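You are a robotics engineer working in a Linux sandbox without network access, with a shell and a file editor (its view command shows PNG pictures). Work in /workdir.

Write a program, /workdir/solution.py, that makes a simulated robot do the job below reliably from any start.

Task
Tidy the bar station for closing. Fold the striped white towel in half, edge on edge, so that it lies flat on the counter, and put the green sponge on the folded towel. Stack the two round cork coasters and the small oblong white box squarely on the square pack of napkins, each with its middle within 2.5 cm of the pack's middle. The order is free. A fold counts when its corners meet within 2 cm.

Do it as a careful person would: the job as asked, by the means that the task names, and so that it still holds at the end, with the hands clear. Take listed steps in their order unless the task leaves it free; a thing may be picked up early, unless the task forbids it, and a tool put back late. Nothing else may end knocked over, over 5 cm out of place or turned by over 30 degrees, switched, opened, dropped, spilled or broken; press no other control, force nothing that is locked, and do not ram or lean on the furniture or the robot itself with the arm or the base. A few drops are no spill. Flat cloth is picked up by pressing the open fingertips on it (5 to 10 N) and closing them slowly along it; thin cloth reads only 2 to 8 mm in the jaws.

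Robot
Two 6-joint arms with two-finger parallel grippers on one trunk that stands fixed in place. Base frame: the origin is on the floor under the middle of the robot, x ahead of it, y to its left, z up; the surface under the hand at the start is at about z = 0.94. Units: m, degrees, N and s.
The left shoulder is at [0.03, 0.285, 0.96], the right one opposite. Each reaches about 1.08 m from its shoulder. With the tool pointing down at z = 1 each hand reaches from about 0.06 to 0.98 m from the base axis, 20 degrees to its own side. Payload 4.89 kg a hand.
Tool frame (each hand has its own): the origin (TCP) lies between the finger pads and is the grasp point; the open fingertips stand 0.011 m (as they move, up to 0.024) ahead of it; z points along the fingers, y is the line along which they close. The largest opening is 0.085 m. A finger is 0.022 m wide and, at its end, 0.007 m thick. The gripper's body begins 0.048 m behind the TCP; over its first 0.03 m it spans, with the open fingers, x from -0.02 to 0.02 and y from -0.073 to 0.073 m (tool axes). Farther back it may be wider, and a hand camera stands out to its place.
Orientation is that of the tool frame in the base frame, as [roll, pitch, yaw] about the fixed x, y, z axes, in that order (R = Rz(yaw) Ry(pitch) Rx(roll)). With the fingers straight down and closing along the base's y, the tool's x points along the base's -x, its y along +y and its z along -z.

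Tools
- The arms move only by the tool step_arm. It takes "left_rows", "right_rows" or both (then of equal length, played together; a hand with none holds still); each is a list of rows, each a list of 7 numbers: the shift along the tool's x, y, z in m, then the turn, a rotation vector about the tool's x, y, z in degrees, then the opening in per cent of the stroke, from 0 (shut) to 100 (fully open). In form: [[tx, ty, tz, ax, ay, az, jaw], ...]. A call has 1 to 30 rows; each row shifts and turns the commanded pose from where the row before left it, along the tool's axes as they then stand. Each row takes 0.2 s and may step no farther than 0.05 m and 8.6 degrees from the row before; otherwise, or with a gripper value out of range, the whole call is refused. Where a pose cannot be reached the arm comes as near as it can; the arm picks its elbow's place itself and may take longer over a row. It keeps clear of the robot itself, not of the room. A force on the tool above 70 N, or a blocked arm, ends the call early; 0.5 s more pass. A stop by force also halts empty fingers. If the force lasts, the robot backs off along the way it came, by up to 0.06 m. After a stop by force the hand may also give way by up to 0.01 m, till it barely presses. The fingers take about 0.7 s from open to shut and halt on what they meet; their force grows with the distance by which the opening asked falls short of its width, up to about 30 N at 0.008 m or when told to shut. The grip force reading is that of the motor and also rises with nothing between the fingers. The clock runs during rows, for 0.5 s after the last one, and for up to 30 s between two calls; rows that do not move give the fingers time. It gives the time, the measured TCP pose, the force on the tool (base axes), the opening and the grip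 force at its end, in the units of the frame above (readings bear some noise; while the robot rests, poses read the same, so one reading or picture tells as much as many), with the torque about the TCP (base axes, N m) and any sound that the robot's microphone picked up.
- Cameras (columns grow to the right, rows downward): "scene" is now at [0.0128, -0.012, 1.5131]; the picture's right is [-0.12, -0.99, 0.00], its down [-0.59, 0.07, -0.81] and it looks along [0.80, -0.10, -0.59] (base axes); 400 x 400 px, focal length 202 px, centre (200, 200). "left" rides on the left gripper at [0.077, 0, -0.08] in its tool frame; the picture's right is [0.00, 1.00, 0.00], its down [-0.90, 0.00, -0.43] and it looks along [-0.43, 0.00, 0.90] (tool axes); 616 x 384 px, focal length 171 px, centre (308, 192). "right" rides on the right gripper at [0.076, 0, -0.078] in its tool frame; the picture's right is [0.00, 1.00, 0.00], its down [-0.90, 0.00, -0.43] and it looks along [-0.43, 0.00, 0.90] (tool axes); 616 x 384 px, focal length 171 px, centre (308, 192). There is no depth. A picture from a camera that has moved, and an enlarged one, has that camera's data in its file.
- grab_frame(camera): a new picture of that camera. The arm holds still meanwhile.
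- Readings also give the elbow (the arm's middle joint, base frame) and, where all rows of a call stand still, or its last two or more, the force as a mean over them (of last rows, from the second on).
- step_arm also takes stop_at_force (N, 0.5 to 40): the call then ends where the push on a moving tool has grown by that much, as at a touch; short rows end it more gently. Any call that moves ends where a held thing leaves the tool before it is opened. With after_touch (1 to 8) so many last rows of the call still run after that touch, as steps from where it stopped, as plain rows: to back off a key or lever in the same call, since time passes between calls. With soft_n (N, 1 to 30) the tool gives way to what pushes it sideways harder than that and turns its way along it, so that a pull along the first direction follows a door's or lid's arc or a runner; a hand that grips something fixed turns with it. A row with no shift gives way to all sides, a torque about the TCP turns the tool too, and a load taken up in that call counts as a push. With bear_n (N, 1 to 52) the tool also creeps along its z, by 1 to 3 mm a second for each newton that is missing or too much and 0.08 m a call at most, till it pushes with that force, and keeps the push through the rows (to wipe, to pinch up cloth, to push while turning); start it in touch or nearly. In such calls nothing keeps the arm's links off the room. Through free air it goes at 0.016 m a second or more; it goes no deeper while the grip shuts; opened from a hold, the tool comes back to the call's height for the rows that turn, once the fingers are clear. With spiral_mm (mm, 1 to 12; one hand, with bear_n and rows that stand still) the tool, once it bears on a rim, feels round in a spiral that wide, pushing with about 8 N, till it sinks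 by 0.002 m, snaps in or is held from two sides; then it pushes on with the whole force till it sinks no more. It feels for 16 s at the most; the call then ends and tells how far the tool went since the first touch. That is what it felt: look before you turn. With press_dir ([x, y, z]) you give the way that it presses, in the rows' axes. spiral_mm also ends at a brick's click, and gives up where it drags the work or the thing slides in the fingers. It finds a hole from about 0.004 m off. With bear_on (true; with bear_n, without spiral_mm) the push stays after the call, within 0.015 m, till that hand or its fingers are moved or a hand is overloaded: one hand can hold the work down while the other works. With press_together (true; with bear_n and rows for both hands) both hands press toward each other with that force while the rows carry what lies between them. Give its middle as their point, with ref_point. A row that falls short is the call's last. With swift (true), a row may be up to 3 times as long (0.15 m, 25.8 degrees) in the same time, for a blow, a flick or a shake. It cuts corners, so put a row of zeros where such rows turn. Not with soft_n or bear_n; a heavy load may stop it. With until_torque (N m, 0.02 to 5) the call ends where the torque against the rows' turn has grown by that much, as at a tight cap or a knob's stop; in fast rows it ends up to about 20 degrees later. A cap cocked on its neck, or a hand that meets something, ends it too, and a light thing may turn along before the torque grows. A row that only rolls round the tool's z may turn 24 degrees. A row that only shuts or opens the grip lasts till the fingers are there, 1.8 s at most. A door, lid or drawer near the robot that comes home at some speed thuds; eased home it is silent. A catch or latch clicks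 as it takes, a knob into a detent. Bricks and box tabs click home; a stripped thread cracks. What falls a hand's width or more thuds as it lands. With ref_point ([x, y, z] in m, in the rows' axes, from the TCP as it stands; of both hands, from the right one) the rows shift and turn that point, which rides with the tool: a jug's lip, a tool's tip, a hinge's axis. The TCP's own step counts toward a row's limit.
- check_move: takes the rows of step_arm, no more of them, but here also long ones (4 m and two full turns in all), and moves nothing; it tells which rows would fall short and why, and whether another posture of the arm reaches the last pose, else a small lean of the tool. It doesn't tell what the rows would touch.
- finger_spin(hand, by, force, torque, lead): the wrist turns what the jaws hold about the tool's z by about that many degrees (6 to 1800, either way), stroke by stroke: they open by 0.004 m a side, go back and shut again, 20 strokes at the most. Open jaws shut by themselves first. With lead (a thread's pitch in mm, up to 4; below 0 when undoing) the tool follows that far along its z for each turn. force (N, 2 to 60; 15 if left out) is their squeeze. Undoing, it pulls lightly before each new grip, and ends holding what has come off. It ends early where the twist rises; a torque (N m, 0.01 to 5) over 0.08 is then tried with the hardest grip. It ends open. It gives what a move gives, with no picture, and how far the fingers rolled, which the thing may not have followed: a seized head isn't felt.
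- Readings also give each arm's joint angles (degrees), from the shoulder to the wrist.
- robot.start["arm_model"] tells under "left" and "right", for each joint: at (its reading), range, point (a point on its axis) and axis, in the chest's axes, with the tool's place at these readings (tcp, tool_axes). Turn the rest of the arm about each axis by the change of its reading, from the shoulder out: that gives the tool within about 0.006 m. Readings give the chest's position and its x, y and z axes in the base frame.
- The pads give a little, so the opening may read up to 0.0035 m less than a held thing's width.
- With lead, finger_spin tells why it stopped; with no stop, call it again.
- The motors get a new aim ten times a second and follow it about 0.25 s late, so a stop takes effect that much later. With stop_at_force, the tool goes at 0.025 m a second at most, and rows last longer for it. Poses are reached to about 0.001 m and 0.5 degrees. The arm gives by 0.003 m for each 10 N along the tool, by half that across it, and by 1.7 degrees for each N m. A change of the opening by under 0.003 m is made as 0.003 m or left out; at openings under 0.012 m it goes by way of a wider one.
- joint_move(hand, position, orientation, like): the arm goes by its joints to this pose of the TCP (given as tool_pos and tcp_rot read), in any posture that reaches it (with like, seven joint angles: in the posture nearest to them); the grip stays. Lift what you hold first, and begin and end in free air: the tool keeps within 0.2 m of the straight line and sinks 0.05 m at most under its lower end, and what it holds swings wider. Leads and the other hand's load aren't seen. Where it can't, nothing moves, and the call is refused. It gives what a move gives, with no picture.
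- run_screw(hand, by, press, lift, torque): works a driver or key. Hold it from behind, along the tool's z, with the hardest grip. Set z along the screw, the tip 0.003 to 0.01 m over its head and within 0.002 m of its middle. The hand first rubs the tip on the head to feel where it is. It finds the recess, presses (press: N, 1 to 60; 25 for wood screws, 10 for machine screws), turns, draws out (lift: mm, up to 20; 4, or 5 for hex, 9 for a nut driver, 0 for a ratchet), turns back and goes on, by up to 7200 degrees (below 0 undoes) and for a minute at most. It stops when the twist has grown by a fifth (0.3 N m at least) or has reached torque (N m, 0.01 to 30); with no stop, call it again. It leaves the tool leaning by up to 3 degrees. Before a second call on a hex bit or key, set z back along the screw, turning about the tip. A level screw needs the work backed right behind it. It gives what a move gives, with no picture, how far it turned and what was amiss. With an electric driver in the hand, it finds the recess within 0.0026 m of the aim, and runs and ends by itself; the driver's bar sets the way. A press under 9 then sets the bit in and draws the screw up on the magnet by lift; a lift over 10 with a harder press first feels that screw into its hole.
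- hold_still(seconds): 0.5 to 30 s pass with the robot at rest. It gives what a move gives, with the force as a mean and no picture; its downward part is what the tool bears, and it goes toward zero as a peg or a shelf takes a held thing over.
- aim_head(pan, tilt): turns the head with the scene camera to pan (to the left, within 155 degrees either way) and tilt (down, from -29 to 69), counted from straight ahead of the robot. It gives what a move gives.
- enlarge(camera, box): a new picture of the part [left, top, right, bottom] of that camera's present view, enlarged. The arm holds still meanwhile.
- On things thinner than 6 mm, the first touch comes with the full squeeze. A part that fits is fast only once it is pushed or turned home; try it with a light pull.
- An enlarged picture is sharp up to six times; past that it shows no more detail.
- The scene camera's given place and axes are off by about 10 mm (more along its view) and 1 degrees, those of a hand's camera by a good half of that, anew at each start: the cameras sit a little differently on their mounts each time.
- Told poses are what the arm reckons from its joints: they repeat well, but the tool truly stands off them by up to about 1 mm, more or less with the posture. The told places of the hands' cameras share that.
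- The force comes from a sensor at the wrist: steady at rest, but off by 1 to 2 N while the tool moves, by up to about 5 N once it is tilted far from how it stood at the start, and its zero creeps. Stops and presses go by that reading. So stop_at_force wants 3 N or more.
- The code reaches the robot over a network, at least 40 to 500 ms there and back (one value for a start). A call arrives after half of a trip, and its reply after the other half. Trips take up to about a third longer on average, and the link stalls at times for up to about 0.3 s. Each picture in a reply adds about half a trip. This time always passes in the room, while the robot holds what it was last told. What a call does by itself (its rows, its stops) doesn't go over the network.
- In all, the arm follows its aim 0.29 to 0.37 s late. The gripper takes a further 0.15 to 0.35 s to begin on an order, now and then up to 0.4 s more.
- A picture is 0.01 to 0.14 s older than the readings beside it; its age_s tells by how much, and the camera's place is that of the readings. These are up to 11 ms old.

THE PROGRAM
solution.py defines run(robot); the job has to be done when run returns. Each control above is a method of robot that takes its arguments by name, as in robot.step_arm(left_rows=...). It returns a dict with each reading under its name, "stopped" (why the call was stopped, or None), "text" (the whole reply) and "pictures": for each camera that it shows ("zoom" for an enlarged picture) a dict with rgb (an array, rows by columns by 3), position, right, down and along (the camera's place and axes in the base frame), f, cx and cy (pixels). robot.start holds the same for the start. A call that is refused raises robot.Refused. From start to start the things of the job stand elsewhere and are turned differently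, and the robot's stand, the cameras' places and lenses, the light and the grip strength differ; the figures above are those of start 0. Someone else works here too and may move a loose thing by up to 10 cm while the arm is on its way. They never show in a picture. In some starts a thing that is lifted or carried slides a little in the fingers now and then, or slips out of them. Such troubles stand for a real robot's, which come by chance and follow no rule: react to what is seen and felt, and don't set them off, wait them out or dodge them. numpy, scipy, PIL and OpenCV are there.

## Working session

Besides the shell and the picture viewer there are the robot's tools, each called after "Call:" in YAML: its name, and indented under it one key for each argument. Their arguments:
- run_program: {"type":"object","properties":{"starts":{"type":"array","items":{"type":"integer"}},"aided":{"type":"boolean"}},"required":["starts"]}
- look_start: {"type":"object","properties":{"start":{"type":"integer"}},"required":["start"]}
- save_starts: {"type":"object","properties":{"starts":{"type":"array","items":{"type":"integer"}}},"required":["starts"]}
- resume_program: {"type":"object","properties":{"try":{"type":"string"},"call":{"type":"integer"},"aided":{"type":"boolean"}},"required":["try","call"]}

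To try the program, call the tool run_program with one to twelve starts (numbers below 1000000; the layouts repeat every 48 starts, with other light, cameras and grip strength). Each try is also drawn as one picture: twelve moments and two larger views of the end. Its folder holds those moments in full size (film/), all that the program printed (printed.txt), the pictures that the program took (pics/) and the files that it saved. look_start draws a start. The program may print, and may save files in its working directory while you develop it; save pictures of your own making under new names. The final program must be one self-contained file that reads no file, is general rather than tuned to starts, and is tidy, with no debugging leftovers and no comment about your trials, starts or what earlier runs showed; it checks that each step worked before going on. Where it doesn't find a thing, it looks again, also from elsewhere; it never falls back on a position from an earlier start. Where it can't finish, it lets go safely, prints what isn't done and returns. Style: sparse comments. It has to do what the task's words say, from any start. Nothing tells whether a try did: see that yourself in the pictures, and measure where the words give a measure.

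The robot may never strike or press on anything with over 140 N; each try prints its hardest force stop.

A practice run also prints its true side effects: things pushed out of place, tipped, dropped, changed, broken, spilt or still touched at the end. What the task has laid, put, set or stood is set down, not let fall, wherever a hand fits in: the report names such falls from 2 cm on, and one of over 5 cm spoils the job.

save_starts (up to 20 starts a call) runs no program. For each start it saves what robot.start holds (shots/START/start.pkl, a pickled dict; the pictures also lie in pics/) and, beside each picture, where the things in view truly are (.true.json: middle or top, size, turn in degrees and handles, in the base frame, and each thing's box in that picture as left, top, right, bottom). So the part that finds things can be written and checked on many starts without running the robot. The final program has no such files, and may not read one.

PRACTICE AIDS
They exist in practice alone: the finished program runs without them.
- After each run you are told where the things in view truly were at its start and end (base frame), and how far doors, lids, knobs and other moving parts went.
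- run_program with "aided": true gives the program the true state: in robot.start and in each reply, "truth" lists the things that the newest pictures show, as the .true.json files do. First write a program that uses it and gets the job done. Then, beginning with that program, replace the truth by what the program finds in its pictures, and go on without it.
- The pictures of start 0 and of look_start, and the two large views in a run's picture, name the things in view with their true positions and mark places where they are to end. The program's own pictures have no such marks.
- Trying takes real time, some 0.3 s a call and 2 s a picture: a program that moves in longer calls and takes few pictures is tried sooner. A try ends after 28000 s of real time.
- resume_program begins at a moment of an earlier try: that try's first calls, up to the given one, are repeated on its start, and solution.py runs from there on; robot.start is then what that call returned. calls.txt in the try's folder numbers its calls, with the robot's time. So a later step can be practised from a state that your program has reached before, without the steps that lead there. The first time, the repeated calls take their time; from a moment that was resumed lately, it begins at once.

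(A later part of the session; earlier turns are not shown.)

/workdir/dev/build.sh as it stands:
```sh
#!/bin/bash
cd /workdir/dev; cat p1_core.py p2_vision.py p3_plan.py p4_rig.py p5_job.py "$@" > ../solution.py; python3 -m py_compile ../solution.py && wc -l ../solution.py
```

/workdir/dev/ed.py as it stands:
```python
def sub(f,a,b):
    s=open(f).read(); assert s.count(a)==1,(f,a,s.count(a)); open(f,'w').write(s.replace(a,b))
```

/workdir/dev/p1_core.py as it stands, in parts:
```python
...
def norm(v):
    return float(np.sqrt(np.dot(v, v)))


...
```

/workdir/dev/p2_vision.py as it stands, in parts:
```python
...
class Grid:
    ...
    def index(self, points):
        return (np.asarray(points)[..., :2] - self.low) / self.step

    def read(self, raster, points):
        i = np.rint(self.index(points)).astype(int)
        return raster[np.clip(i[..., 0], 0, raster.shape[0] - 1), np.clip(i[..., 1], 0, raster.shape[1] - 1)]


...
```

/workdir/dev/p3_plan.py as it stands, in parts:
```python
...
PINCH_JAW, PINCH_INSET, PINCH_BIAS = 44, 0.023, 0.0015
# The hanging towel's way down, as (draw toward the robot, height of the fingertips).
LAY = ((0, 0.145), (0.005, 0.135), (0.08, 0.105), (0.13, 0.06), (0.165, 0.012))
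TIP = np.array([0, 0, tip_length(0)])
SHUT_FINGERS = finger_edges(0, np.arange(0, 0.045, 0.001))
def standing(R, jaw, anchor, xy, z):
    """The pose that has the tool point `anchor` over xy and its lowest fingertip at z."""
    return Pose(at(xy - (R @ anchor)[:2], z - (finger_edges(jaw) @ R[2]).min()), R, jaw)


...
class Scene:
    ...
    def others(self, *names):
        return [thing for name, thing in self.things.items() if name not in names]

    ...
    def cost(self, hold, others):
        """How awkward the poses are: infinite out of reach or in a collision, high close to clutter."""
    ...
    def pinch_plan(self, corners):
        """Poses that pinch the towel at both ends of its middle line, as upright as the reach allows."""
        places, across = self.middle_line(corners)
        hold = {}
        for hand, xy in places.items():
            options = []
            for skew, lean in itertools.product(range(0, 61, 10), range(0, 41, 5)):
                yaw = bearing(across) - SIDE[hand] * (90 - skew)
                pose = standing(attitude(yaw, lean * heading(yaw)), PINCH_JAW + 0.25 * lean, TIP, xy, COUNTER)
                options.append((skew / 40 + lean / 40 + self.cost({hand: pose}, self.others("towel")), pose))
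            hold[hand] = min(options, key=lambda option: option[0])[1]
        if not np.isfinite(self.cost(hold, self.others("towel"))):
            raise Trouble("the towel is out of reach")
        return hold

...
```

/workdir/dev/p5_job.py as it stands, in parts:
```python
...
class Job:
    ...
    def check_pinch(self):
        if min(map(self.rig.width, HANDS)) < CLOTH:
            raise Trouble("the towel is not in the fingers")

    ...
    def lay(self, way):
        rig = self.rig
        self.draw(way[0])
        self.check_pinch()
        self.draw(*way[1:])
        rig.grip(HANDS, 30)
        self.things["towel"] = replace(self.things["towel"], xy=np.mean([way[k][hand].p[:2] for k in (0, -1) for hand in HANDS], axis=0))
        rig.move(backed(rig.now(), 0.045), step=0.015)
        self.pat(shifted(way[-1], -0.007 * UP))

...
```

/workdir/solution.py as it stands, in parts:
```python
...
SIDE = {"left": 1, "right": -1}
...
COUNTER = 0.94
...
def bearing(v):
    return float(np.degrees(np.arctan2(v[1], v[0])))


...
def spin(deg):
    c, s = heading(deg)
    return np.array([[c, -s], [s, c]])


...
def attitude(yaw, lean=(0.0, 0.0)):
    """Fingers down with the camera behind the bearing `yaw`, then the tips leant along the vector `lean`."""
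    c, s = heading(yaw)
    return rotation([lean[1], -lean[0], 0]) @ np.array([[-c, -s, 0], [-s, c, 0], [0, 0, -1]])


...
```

Call:
resume_program:
  try: "042_start228"
  call: 25
  aided: true

```text
start 228: the program ran to its end; ended at 84 s after 13 calls; force stops 0; side effects: none; picture: runs/062_start228/film.png
truly, at the start (base frame, m): bar towel middle [0.544, 0.231, 0.941], its own corners [[0.69, 0.073, 0.941], [0.692, 0.375, 0.941], [0.408, 0.383, 0.941], [0.406, 0.082, 0.943]], 100% lying open; mixing counter top [0.76, -0.6, 0.94], turned 90.0 degrees; coaster middle [0.554, -0.171, 0.943], turned 112.0 degrees; napkin pack middle [0.902, -0.09, 0.96], turned 157.0 degrees; coaster middle [0.439, -0.34, 0.943], turned -177.0 degrees; cocktail pick box middle [0.881, 0.103, 0.955], turned 90.0 degrees; sponge middle [0.956, 0.255, 0.956]; rinser plate middle [0.695, -0.288, 0.963], slid to -0.0 (shut 0.0, open 0.006); ice block middle [0.64, -0.508, 1.01], turned 85.0 degrees; small shaker tin middle [0.775, -0.525, 1.183], turned 90.0 degrees; shaker tin middle [0.775, -0.525, 1.05], turned 90.0 degrees; cutting board middle [0.579, -0.584, 0.96], turned 92.0 degrees
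truly, at the end (base frame, m): bar towel middle [0.503, 0.23, 0.942], its own corners [[0.565, 0.072, 0.943], [0.579, 0.374, 0.943], [0.579, 0.375, 0.941], [0.561, 0.074, 0.941]], 51% lying open; coaster middle [0.554, -0.171, 0.943], turned 112.0 degrees; napkin pack middle [0.902, -0.09, 0.96], turned 157.0 degrees; coaster middle [0.439, -0.34, 0.943], turned -177.0 degrees; cocktail pick box middle [0.881, 0.103, 0.955], turned 90.0 degrees; sponge middle [0.956, 0.255, 0.956]
truly, parts that move: rinser plate slides from 0 (shut) to 6 (open) mm: -0 at the start, -0 to -0 on the way, -0 at the end
start l c1(+0.3,-2.0,2.3) c2(-3.0,-2.2,3.0) d3.4 w2.1 r c0(+1.3,-2.7,2.3) c3(+0.5,-1.9,2.5) d1.1 w2.3 
top l c1(+2.3,-2.1,3.4) c2(+1.5,-2.4,3.3) d0.8 w2.1 r c0(+1.3,-2.6,2.8) c3(+0.9,-2.3,2.7) d0.5 w2.3 
down l c1(+12.1,-1.9,0.3) c2(+11.9,-2.1,0.1) d0.3 w2.1 r c0(+11.7,-2.9,0.3) c3(+11.3,-2.7,0.1) d0.5 w2.3 
end l c1(+12.0,-7.4,0.3) c2(+12.0,-7.5,0.1) d0.2 w0.0 r c0(+11.7,-8.5,0.3) c3(+11.3,-8.3,0.1) d0.5 w0.0
```

Call:
resume_program:
  try: "034_start51"
  call: 25
  aided: true

```text
start 51: the program ran to its end; ended at 78 s after 13 calls; force stops 0; side effects: none; picture: runs/063_start51/film.png
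truly, at the start (base frame, m): bar towel middle [0.544, 0.131, 0.941], its own corners [[0.69, -0.027, 0.941], [0.692, 0.275, 0.941], [0.408, 0.283, 0.941], [0.406, -0.018, 0.943]], 100% lying open; mixing counter top [0.76, -0.7, 0.94], turned 90.0 degrees; coaster middle [0.594, -0.196, 0.943], turned -92.0 degrees; napkin pack middle [0.731, -0.099, 0.96], turned 138.0 degrees; coaster middle [0.542, -0.389, 0.943], turned 117.0 degrees; cocktail pick box middle [1.012, -0.031, 0.955], turned 90.0 degrees; sponge middle [0.78, 0.108, 0.956]; rinser plate middle [0.695, -0.388, 0.963], slid to -0.0 (shut 0.0, open 0.006); ice block middle [0.64, -0.608, 1.01], turned 85.0 degrees
truly, at the end (base frame, m): bar towel middle [0.509, 0.136, 0.942], its own corners [[0.575, -0.023, 0.942], [0.581, 0.278, 0.943], [0.576, 0.289, 0.941], [0.581, -0.013, 0.941]], 54% lying open; coaster middle [0.594, -0.196, 0.943], turned -92.0 degrees; napkin pack middle [0.731, -0.099, 0.96], turned 138.0 degrees; coaster middle [0.542, -0.389, 0.943], turned 117.0 degrees; cocktail pick box middle [1.012, -0.031, 0.955], turned 90.0 degrees; sponge middle [0.78, 0.108, 0.956]
truly, parts that move: rinser plate slides from 0 (shut) to 6 (open) mm: -0 at the start, -0 to -0 on the way, -0 at the end
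start l c1(+0.4,-2.0,2.5) c2(-1.0,-2.8,2.3) d1.7 w2.4 r c0(+0.2,-2.9,2.5) c3(-2.7,-2.0,1.8) d3.1 w2.4 
top l c1(+1.4,-2.1,2.9) c2(-0.1,-2.9,2.9) d1.7 w2.4 r c0(-0.3,-2.9,3.0) c3(-2.8,-1.9,2.3) d2.7 w2.4 
down l c1(+11.9,-2.4,0.3) c2(+11.3,-3.3,0.1) d1.1 w2.4 r c0(+12.3,-2.6,0.2) c3(+12.9,-1.5,0.1) d1.3 w2.4 
end l c1(+12.0,-7.8,0.3) c2(+11.5,-8.9,0.1) d1.2 w0.0 r c0(+12.3,-8.2,0.2) c3(+12.9,-7.2,0.1) d1.2 w0.0
```

Call:
resume_program:
  try: "049_start275"
  call: 25
  aided: true

```text
start 275: the program ran to its end; ended at 84 s after 13 calls; force stops 0; side effects: none; picture: runs/064_start275/film.png
truly, at the start (base frame, m): bar towel middle [0.594, 0.181, 0.941], its own corners [[0.74, 0.023, 0.941], [0.742, 0.325, 0.941], [0.458, 0.333, 0.941], [0.456, 0.032, 0.943]], 100% lying open; coaster middle [0.509, -0.093, 0.943], turned -121.0 degrees; napkin pack middle [0.888, -0.206, 0.96], turned 85.0 degrees; coaster middle [0.566, -0.326, 0.943], turned -34.0 degrees; cocktail pick box middle [0.805, 0.066, 0.955], turned 90.0 degrees; sponge middle [0.938, 0.21, 0.956]; rinser plate middle [0.745, -0.338, 0.963], slid to -0.0 (shut 0.0, open 0.006); ice block middle [0.69, -0.558, 1.01], turned 85.0 degrees
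truly, at the end (base frame, m): bar towel middle [0.56, 0.183, 0.942], its own corners [[0.627, 0.025, 0.942], [0.631, 0.327, 0.943], [0.63, 0.335, 0.941], [0.628, 0.033, 0.941]], 54% lying open; coaster middle [0.509, -0.093, 0.943], turned -121.0 degrees; napkin pack middle [0.888, -0.206, 0.96], turned 85.0 degrees; coaster middle [0.566, -0.326, 0.943], turned -34.0 degrees; cocktail pick box middle [0.805, 0.066, 0.955], turned 90.0 degrees; sponge middle [0.938, 0.21, 0.956]
truly, parts that move: rinser plate slides from 0 (shut) to 6 (open) mm: -0 at the start, -0 to -0 on the way, -0 at the end
start l c1(+0.6,-2.0,2.3) c2(-0.1,-2.8,1.9) d1.1 w2.8 r c0(-0.2,-2.6,2.0) c3(-1.1,-1.7,1.4) d1.3 w7.6 
top l c1(+1.7,-2.1,2.8) c2(+1.5,-2.9,2.4) d0.9 w2.8 r c0(+1.2,-2.6,2.5) c3(+0.6,-1.7,1.8) d1.3 w7.3 
down l c1(+12.1,-2.1,0.3) c2(+12.1,-3.0,0.1) d0.9 w2.8 r c0(+12.5,-2.4,0.2) c3(+12.7,-1.6,0.1) d0.8 w7.3 
end l c1(+12.2,-7.6,0.3) c2(+12.0,-8.4,0.1) d0.8 w0.0 r c0(+12.6,-8.1,0.2) c3(+12.7,-7.3,0.1) d0.8 w0.0
```

```bash
cd /workdir/dev; sed -i 's/^YAW = .*/YAW = (20, 20, 20, 10, 0); APART = (0.004, 0.004, 0.004, 0.003, 0.002)/' x16.py; ./build.sh x_base.py x16.py
```

```text
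1554 ../solution.py
```

Call:
resume_program:
  try: "049_start273"
  call: 25
  aided: true

```text
start 273: the program ran to its end; ended at 81 s after 13 calls; force stops 0; side effects: none; picture: runs/065_start273/film.png
truly, at the start (base frame, m): bar towel middle [0.594, 0.181, 0.941], its own corners [[0.74, 0.023, 0.941], [0.742, 0.325, 0.941], [0.458, 0.333, 0.941], [0.456, 0.032, 0.943]], 100% lying open; coaster middle [0.724, -0.037, 0.943], turned 93.0 degrees; napkin pack middle [0.751, -0.168, 0.96], turned 177.0 degrees; coaster middle [0.562, -0.345, 0.943], turned -102.0 degrees; cocktail pick box middle [0.921, -0.104, 0.955], turned 90.0 degrees; sponge middle [1.081, 0.215, 0.956]; rinser plate middle [0.745, -0.338, 0.963], slid to -0.0 (shut 0.0, open 0.006); ice block middle [0.69, -0.558, 1.01], turned 85.0 degrees
truly, at the end (base frame, m): bar towel middle [0.559, 0.185, 0.942], its own corners [[0.622, 0.026, 0.942], [0.625, 0.328, 0.943], [0.63, 0.338, 0.941], [0.634, 0.036, 0.941]], 55% lying open; coaster middle [0.724, -0.037, 0.943], turned 93.0 degrees; napkin pack middle [0.751, -0.168, 0.96], turned 177.0 degrees; coaster middle [0.562, -0.345, 0.943], turned -102.0 degrees; cocktail pick box middle [0.921, -0.104, 0.955], turned 90.0 degrees; sponge middle [1.081, 0.215, 0.956]
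truly, parts that move: rinser plate slides from 0 (shut) to 6 (open) mm: -0 at the start, -0 to -0 on the way, -0 at the end
start l c1(+0.1,-2.0,2.9) c2(-2.5,-3.1,2.3) d2.9 w2.4 r c0(+0.1,-2.7,2.3) c3(-1.8,-1.5,1.1) d2.5 w2.0 
top l c1(+0.3,-1.7,3.1) c2(+0.0,-2.9,2.4) d1.4 w2.4 r c0(+0.6,-2.4,2.6) c3(+0.1,-1.2,1.0) d2.1 w2.0 
down l c1(+11.5,-1.8,0.3) c2(+12.0,-2.8,0.1) d1.1 w2.4 r c0(+11.8,-2.3,0.2) c3(+13.0,-1.3,0.1) d1.6 w2.0 
end l c1(+11.4,-7.6,0.3) c2(+11.9,-8.6,0.1) d1.1 w0.0 r c0(+12.0,-7.9,0.2) c3(+13.1,-6.9,0.1) d1.6 w0.0
```

Call:
resume_program:
  try: "042_start228"
  call: 25
  aided: true

```text
start 228: the program ran to its end; ended at 85 s after 13 calls; force stops 0; side effects: none; picture: runs/066_start228/film.png
truly, at the start (base frame, m): bar towel middle [0.544, 0.231, 0.941], its own corners [[0.69, 0.073, 0.941], [0.692, 0.375, 0.941], [0.408, 0.383, 0.941], [0.406, 0.082, 0.943]], 100% lying open; mixing counter top [0.76, -0.6, 0.94], turned 90.0 degrees; coaster middle [0.554, -0.171, 0.943], turned 112.0 degrees; napkin pack middle [0.902, -0.09, 0.96], turned 157.0 degrees; coaster middle [0.439, -0.34, 0.943], turned -177.0 degrees; cocktail pick box middle [0.881, 0.103, 0.955], turned 90.0 degrees; sponge middle [0.956, 0.255, 0.956]; rinser plate middle [0.695, -0.288, 0.963], slid to -0.0 (shut 0.0, open 0.006); ice block middle [0.64, -0.508, 1.01], turned 85.0 degrees; small shaker tin middle [0.775, -0.525, 1.183], turned 90.0 degrees; shaker tin middle [0.775, -0.525, 1.05], turned 90.0 degrees; cutting board middle [0.579, -0.584, 0.96], turned 92.0 degrees
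truly, at the end (base frame, m): bar towel middle [0.503, 0.229, 0.942], its own corners [[0.565, 0.071, 0.943], [0.578, 0.373, 0.943], [0.579, 0.373, 0.941], [0.562, 0.072, 0.941]], 51% lying open; coaster middle [0.554, -0.171, 0.943], turned 112.0 degrees; napkin pack middle [0.902, -0.09, 0.96], turned 157.0 degrees; coaster middle [0.439, -0.34, 0.943], turned -177.0 degrees; cocktail pick box middle [0.881, 0.103, 0.955], turned 90.0 degrees; sponge middle [0.956, 0.255, 0.956]
truly, parts that move: rinser plate slides from 0 (shut) to 6 (open) mm: -0 at the start, -0 to -0 on the way, -0 at the end
start l c1(+0.3,-2.0,2.3) c2(-3.0,-2.2,3.0) d3.4 w2.1 r c0(+1.3,-2.7,2.3) c3(+0.5,-1.9,2.5) d1.1 w2.3 
top l c1(+2.0,-2.1,3.8) c2(+1.7,-2.2,3.5) d0.4 w2.1 r c0(+1.4,-2.3,2.9) c3(+1.1,-2.1,2.6) d0.5 w2.3 
down l c1(+11.9,-1.6,0.3) c2(+12.0,-1.7,0.1) d0.2 w2.1 r c0(+11.4,-2.5,0.3) c3(+11.3,-2.6,0.1) d0.2 w2.3 
end l c1(+11.9,-7.1,0.3) c2(+12.0,-7.1,0.1) d0.2 w0.0 r c0(+11.7,-8.4,0.3) c3(+11.4,-8.3,0.1) d0.4 w0.0
```

Call:
resume_program:
  try: "034_start51"
  call: 25
  aided: true

```text
start 51: the program ran to its end; ended at 78 s after 13 calls; force stops 0; side effects: none; picture: runs/067_start51/film.png
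truly, at the start (base frame, m): bar towel middle [0.544, 0.131, 0.941], its own corners [[0.69, -0.027, 0.941], [0.692, 0.275, 0.941], [0.408, 0.283, 0.941], [0.406, -0.018, 0.943]], 100% lying open; mixing counter top [0.76, -0.7, 0.94], turned 90.0 degrees; coaster middle [0.594, -0.196, 0.943], turned -92.0 degrees; napkin pack middle [0.731, -0.099, 0.96], turned 138.0 degrees; coaster middle [0.542, -0.389, 0.943], turned 117.0 degrees; cocktail pick box middle [1.012, -0.031, 0.955], turned 90.0 degrees; sponge middle [0.78, 0.108, 0.956]; rinser plate middle [0.695, -0.388, 0.963], slid to -0.0 (shut 0.0, open 0.006); ice block middle [0.64, -0.608, 1.01], turned 85.0 degrees
truly, at the end (base frame, m): bar towel middle [0.509, 0.133, 0.942], its own corners [[0.572, -0.026, 0.942], [0.579, 0.276, 0.943], [0.578, 0.285, 0.941], [0.579, -0.017, 0.941]], 54% lying open; coaster middle [0.594, -0.196, 0.943], turned -92.0 degrees; napkin pack middle [0.731, -0.099, 0.96], turned 138.0 degrees; coaster middle [0.542, -0.389, 0.943], turned 117.0 degrees; cocktail pick box middle [1.012, -0.031, 0.955], turned 90.0 degrees; sponge middle [0.78, 0.108, 0.956]
truly, parts that move: rinser plate slides from 0 (shut) to 6 (open) mm: -0 at the start, -0 to -0 on the way, -0 at the end
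start l c1(+0.4,-2.0,2.5) c2(-1.0,-2.8,2.3) d1.7 w2.4 r c0(+0.2,-2.9,2.5) c3(-2.7,-2.0,1.8) d3.1 w2.4 
top l c1(+1.2,-1.8,2.8) c2(+0.6,-2.8,2.8) d1.3 w2.4 r c0(+1.0,-2.7,2.8) c3(-0.6,-1.4,1.9) d2.2 w2.4 
down l c1(+11.7,-2.1,0.3) c2(+11.5,-3.0,0.1) d0.9 w2.4 r c0(+12.2,-2.4,0.2) c3(+12.8,-1.5,0.1) d1.1 w2.4 
end l c1(+11.8,-7.4,0.3) c2(+11.6,-8.3,0.1) d0.9 w0.0 r c0(+12.1,-8.2,0.2) c3(+12.7,-7.3,0.1) d1.1 w0.0
```

Call:
resume_program:
  try: "049_start275"
  call: 25
  aided: true

```text
start 275: the program ran to its end; ended at 83 s after 13 calls; force stops 0; side effects: none; picture: runs/068_start275/film.png
truly, at the start (base frame, m): bar towel middle [0.594, 0.181, 0.941], its own corners [[0.74, 0.023, 0.941], [0.742, 0.325, 0.941], [0.458, 0.333, 0.941], [0.456, 0.032, 0.943]], 100% lying open; coaster middle [0.509, -0.093, 0.943], turned -121.0 degrees; napkin pack middle [0.888, -0.206, 0.96], turned 85.0 degrees; coaster middle [0.566, -0.326, 0.943], turned -34.0 degrees; cocktail pick box middle [0.805, 0.066, 0.955], turned 90.0 degrees; sponge middle [0.938, 0.21, 0.956]; rinser plate middle [0.745, -0.338, 0.963], slid to -0.0 (shut 0.0, open 0.006); ice block middle [0.69, -0.558, 1.01], turned 85.0 degrees
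truly, at the end (base frame, m): bar towel middle [0.558, 0.182, 0.942], its own corners [[0.627, 0.025, 0.942], [0.626, 0.327, 0.943], [0.625, 0.335, 0.941], [0.63, 0.034, 0.941]], 53% lying open; coaster middle [0.509, -0.093, 0.943], turned -121.0 degrees; napkin pack middle [0.888, -0.206, 0.96], turned 85.0 degrees; coaster middle [0.566, -0.326, 0.943], turned -34.0 degrees; cocktail pick box middle [0.805, 0.066, 0.955], turned 90.0 degrees; sponge middle [0.938, 0.21, 0.956]
truly, parts that move: rinser plate slides from 0 (shut) to 6 (open) mm: -0 at the start, -0 to -0 on the way, -0 at the end
start l c1(+0.6,-2.0,2.3) c2(-0.1,-2.8,1.9) d1.1 w2.8 r c0(-0.2,-2.6,2.0) c3(-1.1,-1.7,1.4) d1.3 w7.6 
top l c1(+2.1,-1.8,2.7) c2(+1.0,-2.8,2.3) d1.5 w2.8 r c0(+0.5,-2.3,2.4) c3(-0.3,-1.3,1.8) d1.4 w7.3 
down l c1(+11.8,-2.2,0.3) c2(+11.8,-2.9,0.1) d0.8 w2.8 r c0(+12.0,-2.0,0.2) c3(+12.3,-1.2,0.1) d0.9 w7.3 
end l c1(+11.6,-7.3,0.3) c2(+11.5,-8.1,0.1) d0.8 w0.0 r c0(+12.6,-7.9,0.2) c3(+12.8,-7.0,0.1) d1.0 w0.0
```

```bash
cd /workdir; cat summ2.py; ls runs | tail -50 | tr '\n' ' '; ls runs/049_start275; cat dev/p2_vision.py | sed -n '/^def cloth_outline/,$p'
```

```text
import json,glob,pickle,numpy as np
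for i in range(23,60):
    s=pickle.load(open(f'shots/{i}/start.pkl','rb'))
    th={}
    for c in ['scene','left','right']:
        for t in json.load(open(f'shots/{i}/pics/000_{c}.true.json'))['things']:
            th[(t['name'],tuple(t.get('centre',t.get('top',[]))))]=t
    o=f'{i}: '
    for (n,c),t in sorted(th.items()):
        if n=='bar towel':
            k=np.array(t['corners']); e=np.roll(k,-1,0)-k
            o+=f'T{c[:2]}@{round(np.degrees(np.arctan2(e[0,1],e[0,0])))} z{c[2]} '
        elif n in('sponge','coaster','cocktail pick box','napkin pack','rinser plate'):
            o+=f'{n[:3]}{c[:2]} '
    print(o.replace(', ',','))
046_start246 046_start247 046_start248 046_start249 046_start250 046_start251 047_start241 048_start252 048_start253 048_start254 048_start255 048_start256 048_start257 048_start258 048_start259 048_start260 048_start261 048_start262 048_start263 049_start264 049_start265 049_start266 049_start267 049_start268 049_start269 049_start270 049_start271 049_start272 049_start273 049_start274 049_start275 050_start273 051_start275 052_start273 053_start228 054_start51 055_start273 056_start228 057_start273 058_start228 059_start51 060_start275 061_start273 062_start228 063_start51 064_start275 065_start273 066_start228 067_start51 068_start275 calls.txt
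film
film.png
pics
printed.txt
solution.py
def cloth_outline(views, others, expected=None):
    """Edge points of the brightest warm white patch of the towel's length, or None. What no view shows is taken as expected."""
    grid = Grid(AREA.low, AREA.xy[-1, -1], 0.002)
    image, count = mosaic(views, COUNTER + 0.002, warmth, 0.5, grid, 246)
    for thing in others:
        image[thing.outside(grid.xy) < 0.002] = 0
    level = max(0.5, 1.07 * cv2.blur(image, disc(0.07, grid).shape).max())
    if expected:
        image[(count == 0) & (expected.outside(grid.xy) < 0)] = level
    mask = cv2.morphologyEx((image > 0.57 * level).astype(np.uint8), cv2.MORPH_OPEN, disc(0.0015, grid))
    mask = cv2.morphologyEx(mask, cv2.MORPH_CLOSE, disc(0.008, grid))
    mask = ndimage.binary_fill_holes(mask).astype(np.uint8)
    core = cv2.morphologyEx(mask, cv2.MORPH_OPEN, disc(0.04, grid))
    patches, number = ndimage.label(mask & cv2.dilate(core, disc(0.022, grid)))
    for patch in sorted((patches == k + 1 for k in range(number)), key=lambda patch: -image[patch].mean()):
        outline = grid.xy[patch & ~ndimage.binary_erosion(patch)]
        if 0.24 < max(cv2.minAreaRect(outline.astype(np.float32))[1]) < 0.4:
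            return outline
    return None


def quadrangle(points):
    """The four corners of an outline, in order round it."""
    turn = spin(cv2.minAreaRect(points.astype(np.float32))[2])
    corners = []
    for signs in ((1, 1), (-1, 1), (-1, -1), (1, -1)):
        local = points @ turn * signs
        near = local[np.linalg.norm(local - local[local.sum(axis=1).argmax()], axis=1) < 0.025]
        corners.append(turn @ (np.quantile(near, 0.75, axis=0) * signs))
    return np.array(corners)


def clutter_map(views, things):
    """Where something other than the job's things stands: dense edges or strong colour in most views."""
    def busy(rgb):
        grey = rgb.mean(axis=2) + 25
        edges = cv2.morphologyEx(np.log(grey), cv2.MORPH_GRADIENT, np.ones((3, 3)))
        return edges + np.maximum(np.ptp(rgb, axis=2) / grey - 0.15, 0)

    free = np.min([thing.outside(AREA.xy) for thing in things], axis=0) > 0.01
    mask = (mosaic(views, COUNTER + 0.015, busy, 0.2)[0] > 0.19) & free
    mask = ndimage.binary_fill_holes(cv2.morphologyEx(mask.astype(np.uint8), cv2.MORPH_CLOSE, disc(0.009, AREA))) & free
    core = cv2.morphologyEx(mask.astype(np.uint8), cv2.MORPH_OPEN, disc(0.027, AREA))
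    return mask & (cv2.dilate(core, disc(0.009, AREA)) > 0)


def calibrate(marks, cameras):
    """Set the cameras' mounting errors so that all views agree on the marks, each a thing with its fits."""
    sights = [(k, view, view.project(at(found.xy, found.top))[0], found.top, score ** 2 / view.blur(at(found.xy, found.top)))
              for k, (_, fits) in enumerate(marks) for view, found, score in fits if score > 0.3]
    spread = np.tile([0.004, 0.004, 0.004, 0.5, 0.5, 0.5], 2)

    def misfit(x):
        errors, places = dict(zip(cameras, (x[:12] * spread).reshape(2, 6))), x[12:].reshape(-1, 2) / 100
        return np.concatenate([x[:12]] + [3 * weight * (view.on_plane(pixel, z, errors[view.camera]) - places[k])
                                          for k, view, pixel, z, weight in sights])

    x = np.concatenate([np.concatenate([c.error for c in cameras]) / spread] + [thing.xy * 100 for thing, _ in marks])
    x = optimize.least_squares(misfit, x, loss="soft_l1", max_nfev=25).x
    for camera, error in zip(cameras, (x[:12] * spread).reshape(2, 6)):
        camera.error = error
```

```bash
cd /workdir; ls runs/*/log.txt | cut -d/ -f2 | cut -d_ -f1 | uniq -c | tr '\n' ' '; cd dev; cat > latstat.py <<'EOF'
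import glob,re,ast,sys,numpy as np
np.set_printoptions(precision=1,suppress=True,linewidth=200,sign=' ')
rows=[]
def b(v): return np.degrees(np.arctan2(v[1],v[0]))
def w(a,p=180): return (a+p/2)%p-p/2
for d in sorted(glob.glob('/workdir/runs/0[2-4]*_start*')):
    try: L=open(d+'/log.txt').read().split('\n')
    except OSError: continue
    if sum(l.startswith('pinch') for l in L)!=1 or not any(l=='lay' for l in L): continue
    ip=L.index('pinch'); il=L.index('lay')
    def parse(l):
        m=re.match(r'  -> corners (\[\[.*?\]\]) \S+ (\[\[.*?\]\])',l)
        return (np.array(ast.literal_eval(m[1].replace('.,','.0,').replace('.]','.0]'))),np.array(ast.literal_eval(m[2]))[:,:2]) if m else None
    bb=[parse(l) for l in L[:ip] if parse(l)]; a=[parse(l) for l in L[il:] if parse(l)]
    if not bb or not a: continue
    seen,T=bb[-1]; E=a[-1][1]
    seen=np.array([seen[np.linalg.norm(seen-t,axis=1).argmin()] for t in T])
    ac=(T[0]+T[1]-T[2]-T[3]); ac/=np.linalg.norm(ac); s=1 if ac[0]>0 else -1; ac*=s
    if abs(ac[0])<0.8: continue
    ln=np.array([-ac[1],ac[0]])
    pos=re.findall(r'[lr]\[([^\]]*)\]',[l for l in L[ip:il] if 'bear_n' in l][0]); P=np.array([[float(x) for x in p.split(',')] for p in pos])[:,:2]
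    used=w(b(P[0]-P[1])-b(ln)); sd=w(b(seen[0]+seen[1]-seen[2]-seen[3])-b(ac)); sw=w(b(seen[1]+seen[2]-seen[0]-seen[3])-b(ln)); tw=w(b(T[1]+T[2]-T[0]-T[3])-b(ln))
    r=[used,sd,sw,tw]
    for i,j in sorted([(0,3),(1,2)],key=lambda p:-T[p[0]][1]):
        far,near=(i,j) if s>0 else (j,i)
        r+=[((E[far]-E[near])@ac)*1e3,((E[far]-E[near])@ln)*1e3]
    drag=sum(l=='drag' for l in L)
    rows.append([drag>0]+r); print(d.split('/')[-1].ljust(13),drag,s,np.array(r[:4]),np.array(r[4:]))
R=np.array(rows,float)
for g in (0,1):
    X=R[R[:,0]==g][:,1:]; print('drag',g,len(X),'mean',X.mean(0),'sd',X.std(0))
EOF
python3 latstat.py | tail -70
```

```text
      1 011       4 012       8 021      12 026       2 027      12 028      12 030       2 032       6 033       7 044       6 045 021_start10   1 -1 [-0.   0.1  1.   1.1] [ 1.1 -5.   3.1 -3.9]
021_start16   0 1 [-0.2 -0.   1.   1.2] [-19.2   7.5   9.8   7.3]
021_start24   1 -1 [ 0.1 -0.2  0.7  1.1] [ 21.3 -11.4   5.4 -12.9]
021_start30   0 1 [ 0.4  0.3  1.1  1.3] [ 4.1 -3.9  5.1 -3.8]
021_start37   0 1 [-0.3 -0.1  0.9  1.3] [-19.2   7.4   9.8   7.3]
021_start39   1 -1 [ 0.8  0.7  1.   1.2] [ 0.2 -7.  -2.8 -6.1]
021_start45   0 1 [-0.3 -0.1  1.1  1.3] [  2.7  10.1   9.8   8.3]
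021_start7    0 1 [-0.1 -0.1  1.5  1.3] [-19.2   7.4   8.8   7.3]
026_start0    1 -1 [ 0.5  0.2  0.9  1.2] [-12.   -0.4   0.   -1. ]
026_start14   0 1 [ 0.3  0.1  0.7  1.3] [ 3.1 -3.9  6.1 -4.8]
026_start15   0 1 [ 0.6 -0.1  1.1  1.3] [ 4.1 -3.9  5.1 -4.8]
026_start16   0 1 [ 0.5 -0.2  1.   1.2] [ 1.2 -8.  -6.8 -8.2]
026_start24   1 -1 [ 0.2 -0.1  0.6  1.3] [-31.9  24.9  14.6  11.5]
026_start25   1 -1 [ 0.6 -0.1  0.9  1.3] [  7.4 -11.8   1.4 -12. ]
026_start30   0 1 [ 0.8  0.5  1.1  1.3] [  1.4 -12.  -10.6 -13.3]
026_start33   0 1 [ 0.8  0.3  1.5  1.3] [ 1.2 -8.  -2.8 -8.1]
026_start41   0 1 [ 0.4 -0.1  1.1  1.3] [ 4.1 -2.9  7.1 -2.8]
026_start43   0 1 [ 0.1  0.1  0.9  1.3] [ 3.1 -2.9  7.1 -3.8]
027_start1    0 1 [ 0.  -0.2  1.   1.1] [12.2 -8.7  5.2 -7.9]
027_start24   1 -1 [ 0.5  0.5  0.4  1.3] [-3.9 -4.1  1.1 -3. ]
028_start10   1 -1 [ 0.2  0.1  1.   1.3] [ 5.2 -5.8  5.2 -5.8]
028_start17   0 1 [-0.4 -0.2  0.3  1.1] [-3.  -1.1  8.1 -1.8]
028_start18   0 1 [ 0.4  0.1  1.3  1.3] [-9.9 -4.3 -7.9 -4.2]
028_start19   0 1 [ 0.3 -0.2  1.8  1.1] [ 1.1 -3.   7.1 -3.8]
028_start20   0 1 [ 0.4  0.3  0.8  1.3] [ 7.2 -6.8 -1.8 -7.1]
028_start21   0 1 [ 0.1 -0.1  1.3  1.3] [ 6.2 -5.8  4.2 -5.9]
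028_start22   0 1 [ 0.1  0.1  1.5  1.3] [ 0.1 -3.   5.1 -2.8]
028_start26   0 1 [ 0.4  0.1  1.1  1.3] [ 3.1 -4.9  6.1 -4.8]
028_start27   0 1 [ 0.1 -0.1  1.5  1.3] [ 1.1 -3.   6.1 -3.8]
028_start28   0 1 [ 0.6  0.3  1.5  1.3] [-1.8 -8.1 -8.8 -8.3]
028_start29   0 1 [-0.6 -0.7  0.7  1.3] [ 3.  -0.9 10.1 -1.7]
028_start44   1 -1 [ 0.1 -0.   0.4  1.3] [-0.9 -4.   3.1 -2.9]
030_start2    0 1 [ 0.5  0.   1.6  1.1] [ 3.1 -3.9  5.1 -4.9]
030_start3    0 1 [-0.2 -0.3  1.3  1.2] [ 7.1 -4.8  7.1 -4.8]
030_start31   0 1 [ 0.1  0.1  1.   1.3] [-10.   -1.3  -1.   -1. ]
030_start32   0 1 [-0.3 -0.4  1.1  1.3] [ 8.1 -3.8  8.1 -4.8]
030_start35   0 1 [-0.1 -0.3  1.1  1.3] [10.2 -7.7  5.2 -7.8]
030_start38   0 1 [ 0.4  0.3  1.5  1.3] [ 1.1 -4.   4.1 -4.9]
030_start4    0 1 [ 0.1  0.1  0.9  1.3] [-3.9 -2.1  3.1 -1.9]
030_start5    0 1 [ 0.4  0.3  1.   1.3] [-5.1  4.8 10.9  4.3]
030_start6    0 1 [ 0.1 -0.1  1.1  1.3] [ 1.1 -3.   7.1 -2.8]
032_start48   1 -1 [ 0.3  0.2  1.   1.1] [-1.9 -2.1  6.  -0.8]
032_start82   1 -1 [ 0.3  0.3  0.8  1.2] [-9.   0.7  6.   1.2]
033_start48   1 -1 [ 0.5  0.2  1.2  1.2] [-13.1   1.6   3.9   2.1]
033_start65   0 1 [ 0.1  0.1  0.8  1.3] [ 0.1 -3.   6.1 -3.8]
033_start67   0 1 [ 0.1  0.1  1.3  1.3] [-2.9 -2.1  6.1 -1.8]
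033_start73   1 -1 [ 0.1  0.1  1.   1.3] [-11.1   2.7   5.9   3.2]
033_start82   1 -1 [ 0.2  0.2  1.1  1.4] [-14.1   3.5   5.8   4.2]
033_start92   1 -1 [ 0.5  0.3  1.2  1.2] [ -2.6 -10.1  -7.6 -10.3]
044_start192  1 -1 [ 0.8  0.7  1.1  1.1] [-1.8 -5.1  1.2 -6. ]
044_start203  0 1 [ 0.1 -0.1  1.1  1.3] [11.2 -6.7  6.2 -7.8]
044_start223  0 1 [ 0.6  0.1  1.3  1.3] [ 3.1 -2.9  7.1 -3.8]
044_start224  0 1 [-0.1 -0.3  1.3  1.3] [ 9.2 -6.7  6.2 -7.8]
044_start228  0 1 [-0.5 -0.5  0.9  1.3] [ 6.  -0.8 11.1 -1.7]
044_start231  1 -1 [ 0.5  0.4  0.9  1.2] [-10.    0.7   5.    1.2]
045_start19   0 1 [ 0.3 -0.2  1.6  1.1] [ 4.1 -2.9 10.1 -2.7]
045_start20   0 1 [ 0.4  0.3  0.8  1.3] [ 0.1 -4.   6.1 -3.8]
045_start224  0 1 [-0.1 -0.3  1.3  1.3] [ 3.1 -3.9  7.1 -2.8]
045_start233  0 1 [ 0.6  0.3  1.3  1.3] [ 1.1 -3.   7.1 -3.8]
045_start31   0 1 [ 0.1  0.1  1.   1.3] [11.2 -7.7  5.2 -7.8]
045_start43   0 1 [ 0.1  0.1  1.1  1.3] [ 7.2 -5.8  6.2 -5.8]
drag 0 44 mean [ 0.2 -0.   1.2  1.3  1.2 -3.1  4.9 -3.5] sd [ 0.3  0.3  0.3  0.1  7.3  4.5  5.1  4.4]
drag 1 17 mean [ 0.4  0.2  0.9  1.2 -4.5 -1.9  3.4 -2.4] sd [  0.2   0.3   0.2   0.1  11.    8.1   4.5   6.1]
```

```bash
cd /workdir/dev; python3 - <<'EOF'
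from ed import sub
sub('p3_plan.py','''# The hanging towel's way down, as (draw toward the robot, height of the fingertips).
LAY = ((0, 0.145), (0.005, 0.135), (0.08, 0.105), (0.13, 0.06), (0.165, 0.012))
''','''# The hanging towel's way down, as (draw toward the robot, height of the fingertips, share of the splay).
LAY = ((0, 0.145, 0), (0, 0.145, 1), (0.005, 0.135, 1), (0.08, 0.105, 1), (0.13, 0.06, 0.5), (0.165, 0.012, 0))
# The splay draws the fold taut and turns its ends away from the robot, so that no corner lands curled under.
SPLAY_STRETCH, SPLAY_TURN = 0.003, 20
''')
sub('p3_plan.py','''        options = []
        for lean, ahead in itertools.product((22, 29, 36, 12), (0.07, 0.035, 0, -0.03)):
            way = [{hand: standing(attitude(bearing(across) - SIDE[hand] * 90, lean * across), 0, TIP,
                                   xy + (ahead - draw) * across, COUNTER + height) for hand, xy in places.items()}
                   for draw, height in LAY]
            price = abs(lean - 22) / 20 + np.interp(ahead, (-0.03, 0.035, 0.07), (5, 0.2, 0))
            options.append((price + sum(self.cost(way[k], self.others("towel")) for k in (0, -1)), way))
''','''        stretch, options = SPLAY_STRETCH * spin(90) @ across, []
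        for lean, ahead in itertools.product((22, 29, 36, 12), (0.07, 0.035, 0, -0.03)):
            way = [{hand: standing(attitude(bearing(across) - SIDE[hand] * (90 + splay * SPLAY_TURN), lean * across), 0, TIP,
                                   xy + (ahead - draw) * across + SIDE[hand] * splay * stretch, COUNTER + height)
                    for hand, xy in places.items()} for draw, height, splay in LAY]
            price = abs(lean - 22) / 20 + np.interp(ahead, (-0.03, 0.035, 0.07), (5, 0.2, 0))
            raised, splayed, laid = (self.cost(way[k], self.others("towel")) for k in (0, 1, -1))
            options.append((price + max(raised, splayed) + laid, way))
''')
sub('p5_job.py','''        self.draw(way[0])
        self.check_pinch()
        self.draw(*way[1:])
''','''        for hold in way[:2]:
            self.draw(hold)
            self.check_pinch()
        self.draw(*way[2:])
''')
EOF
./build.sh; cp ../solution.py old/final_f.py
```

```text
1477 ../solution.py
```

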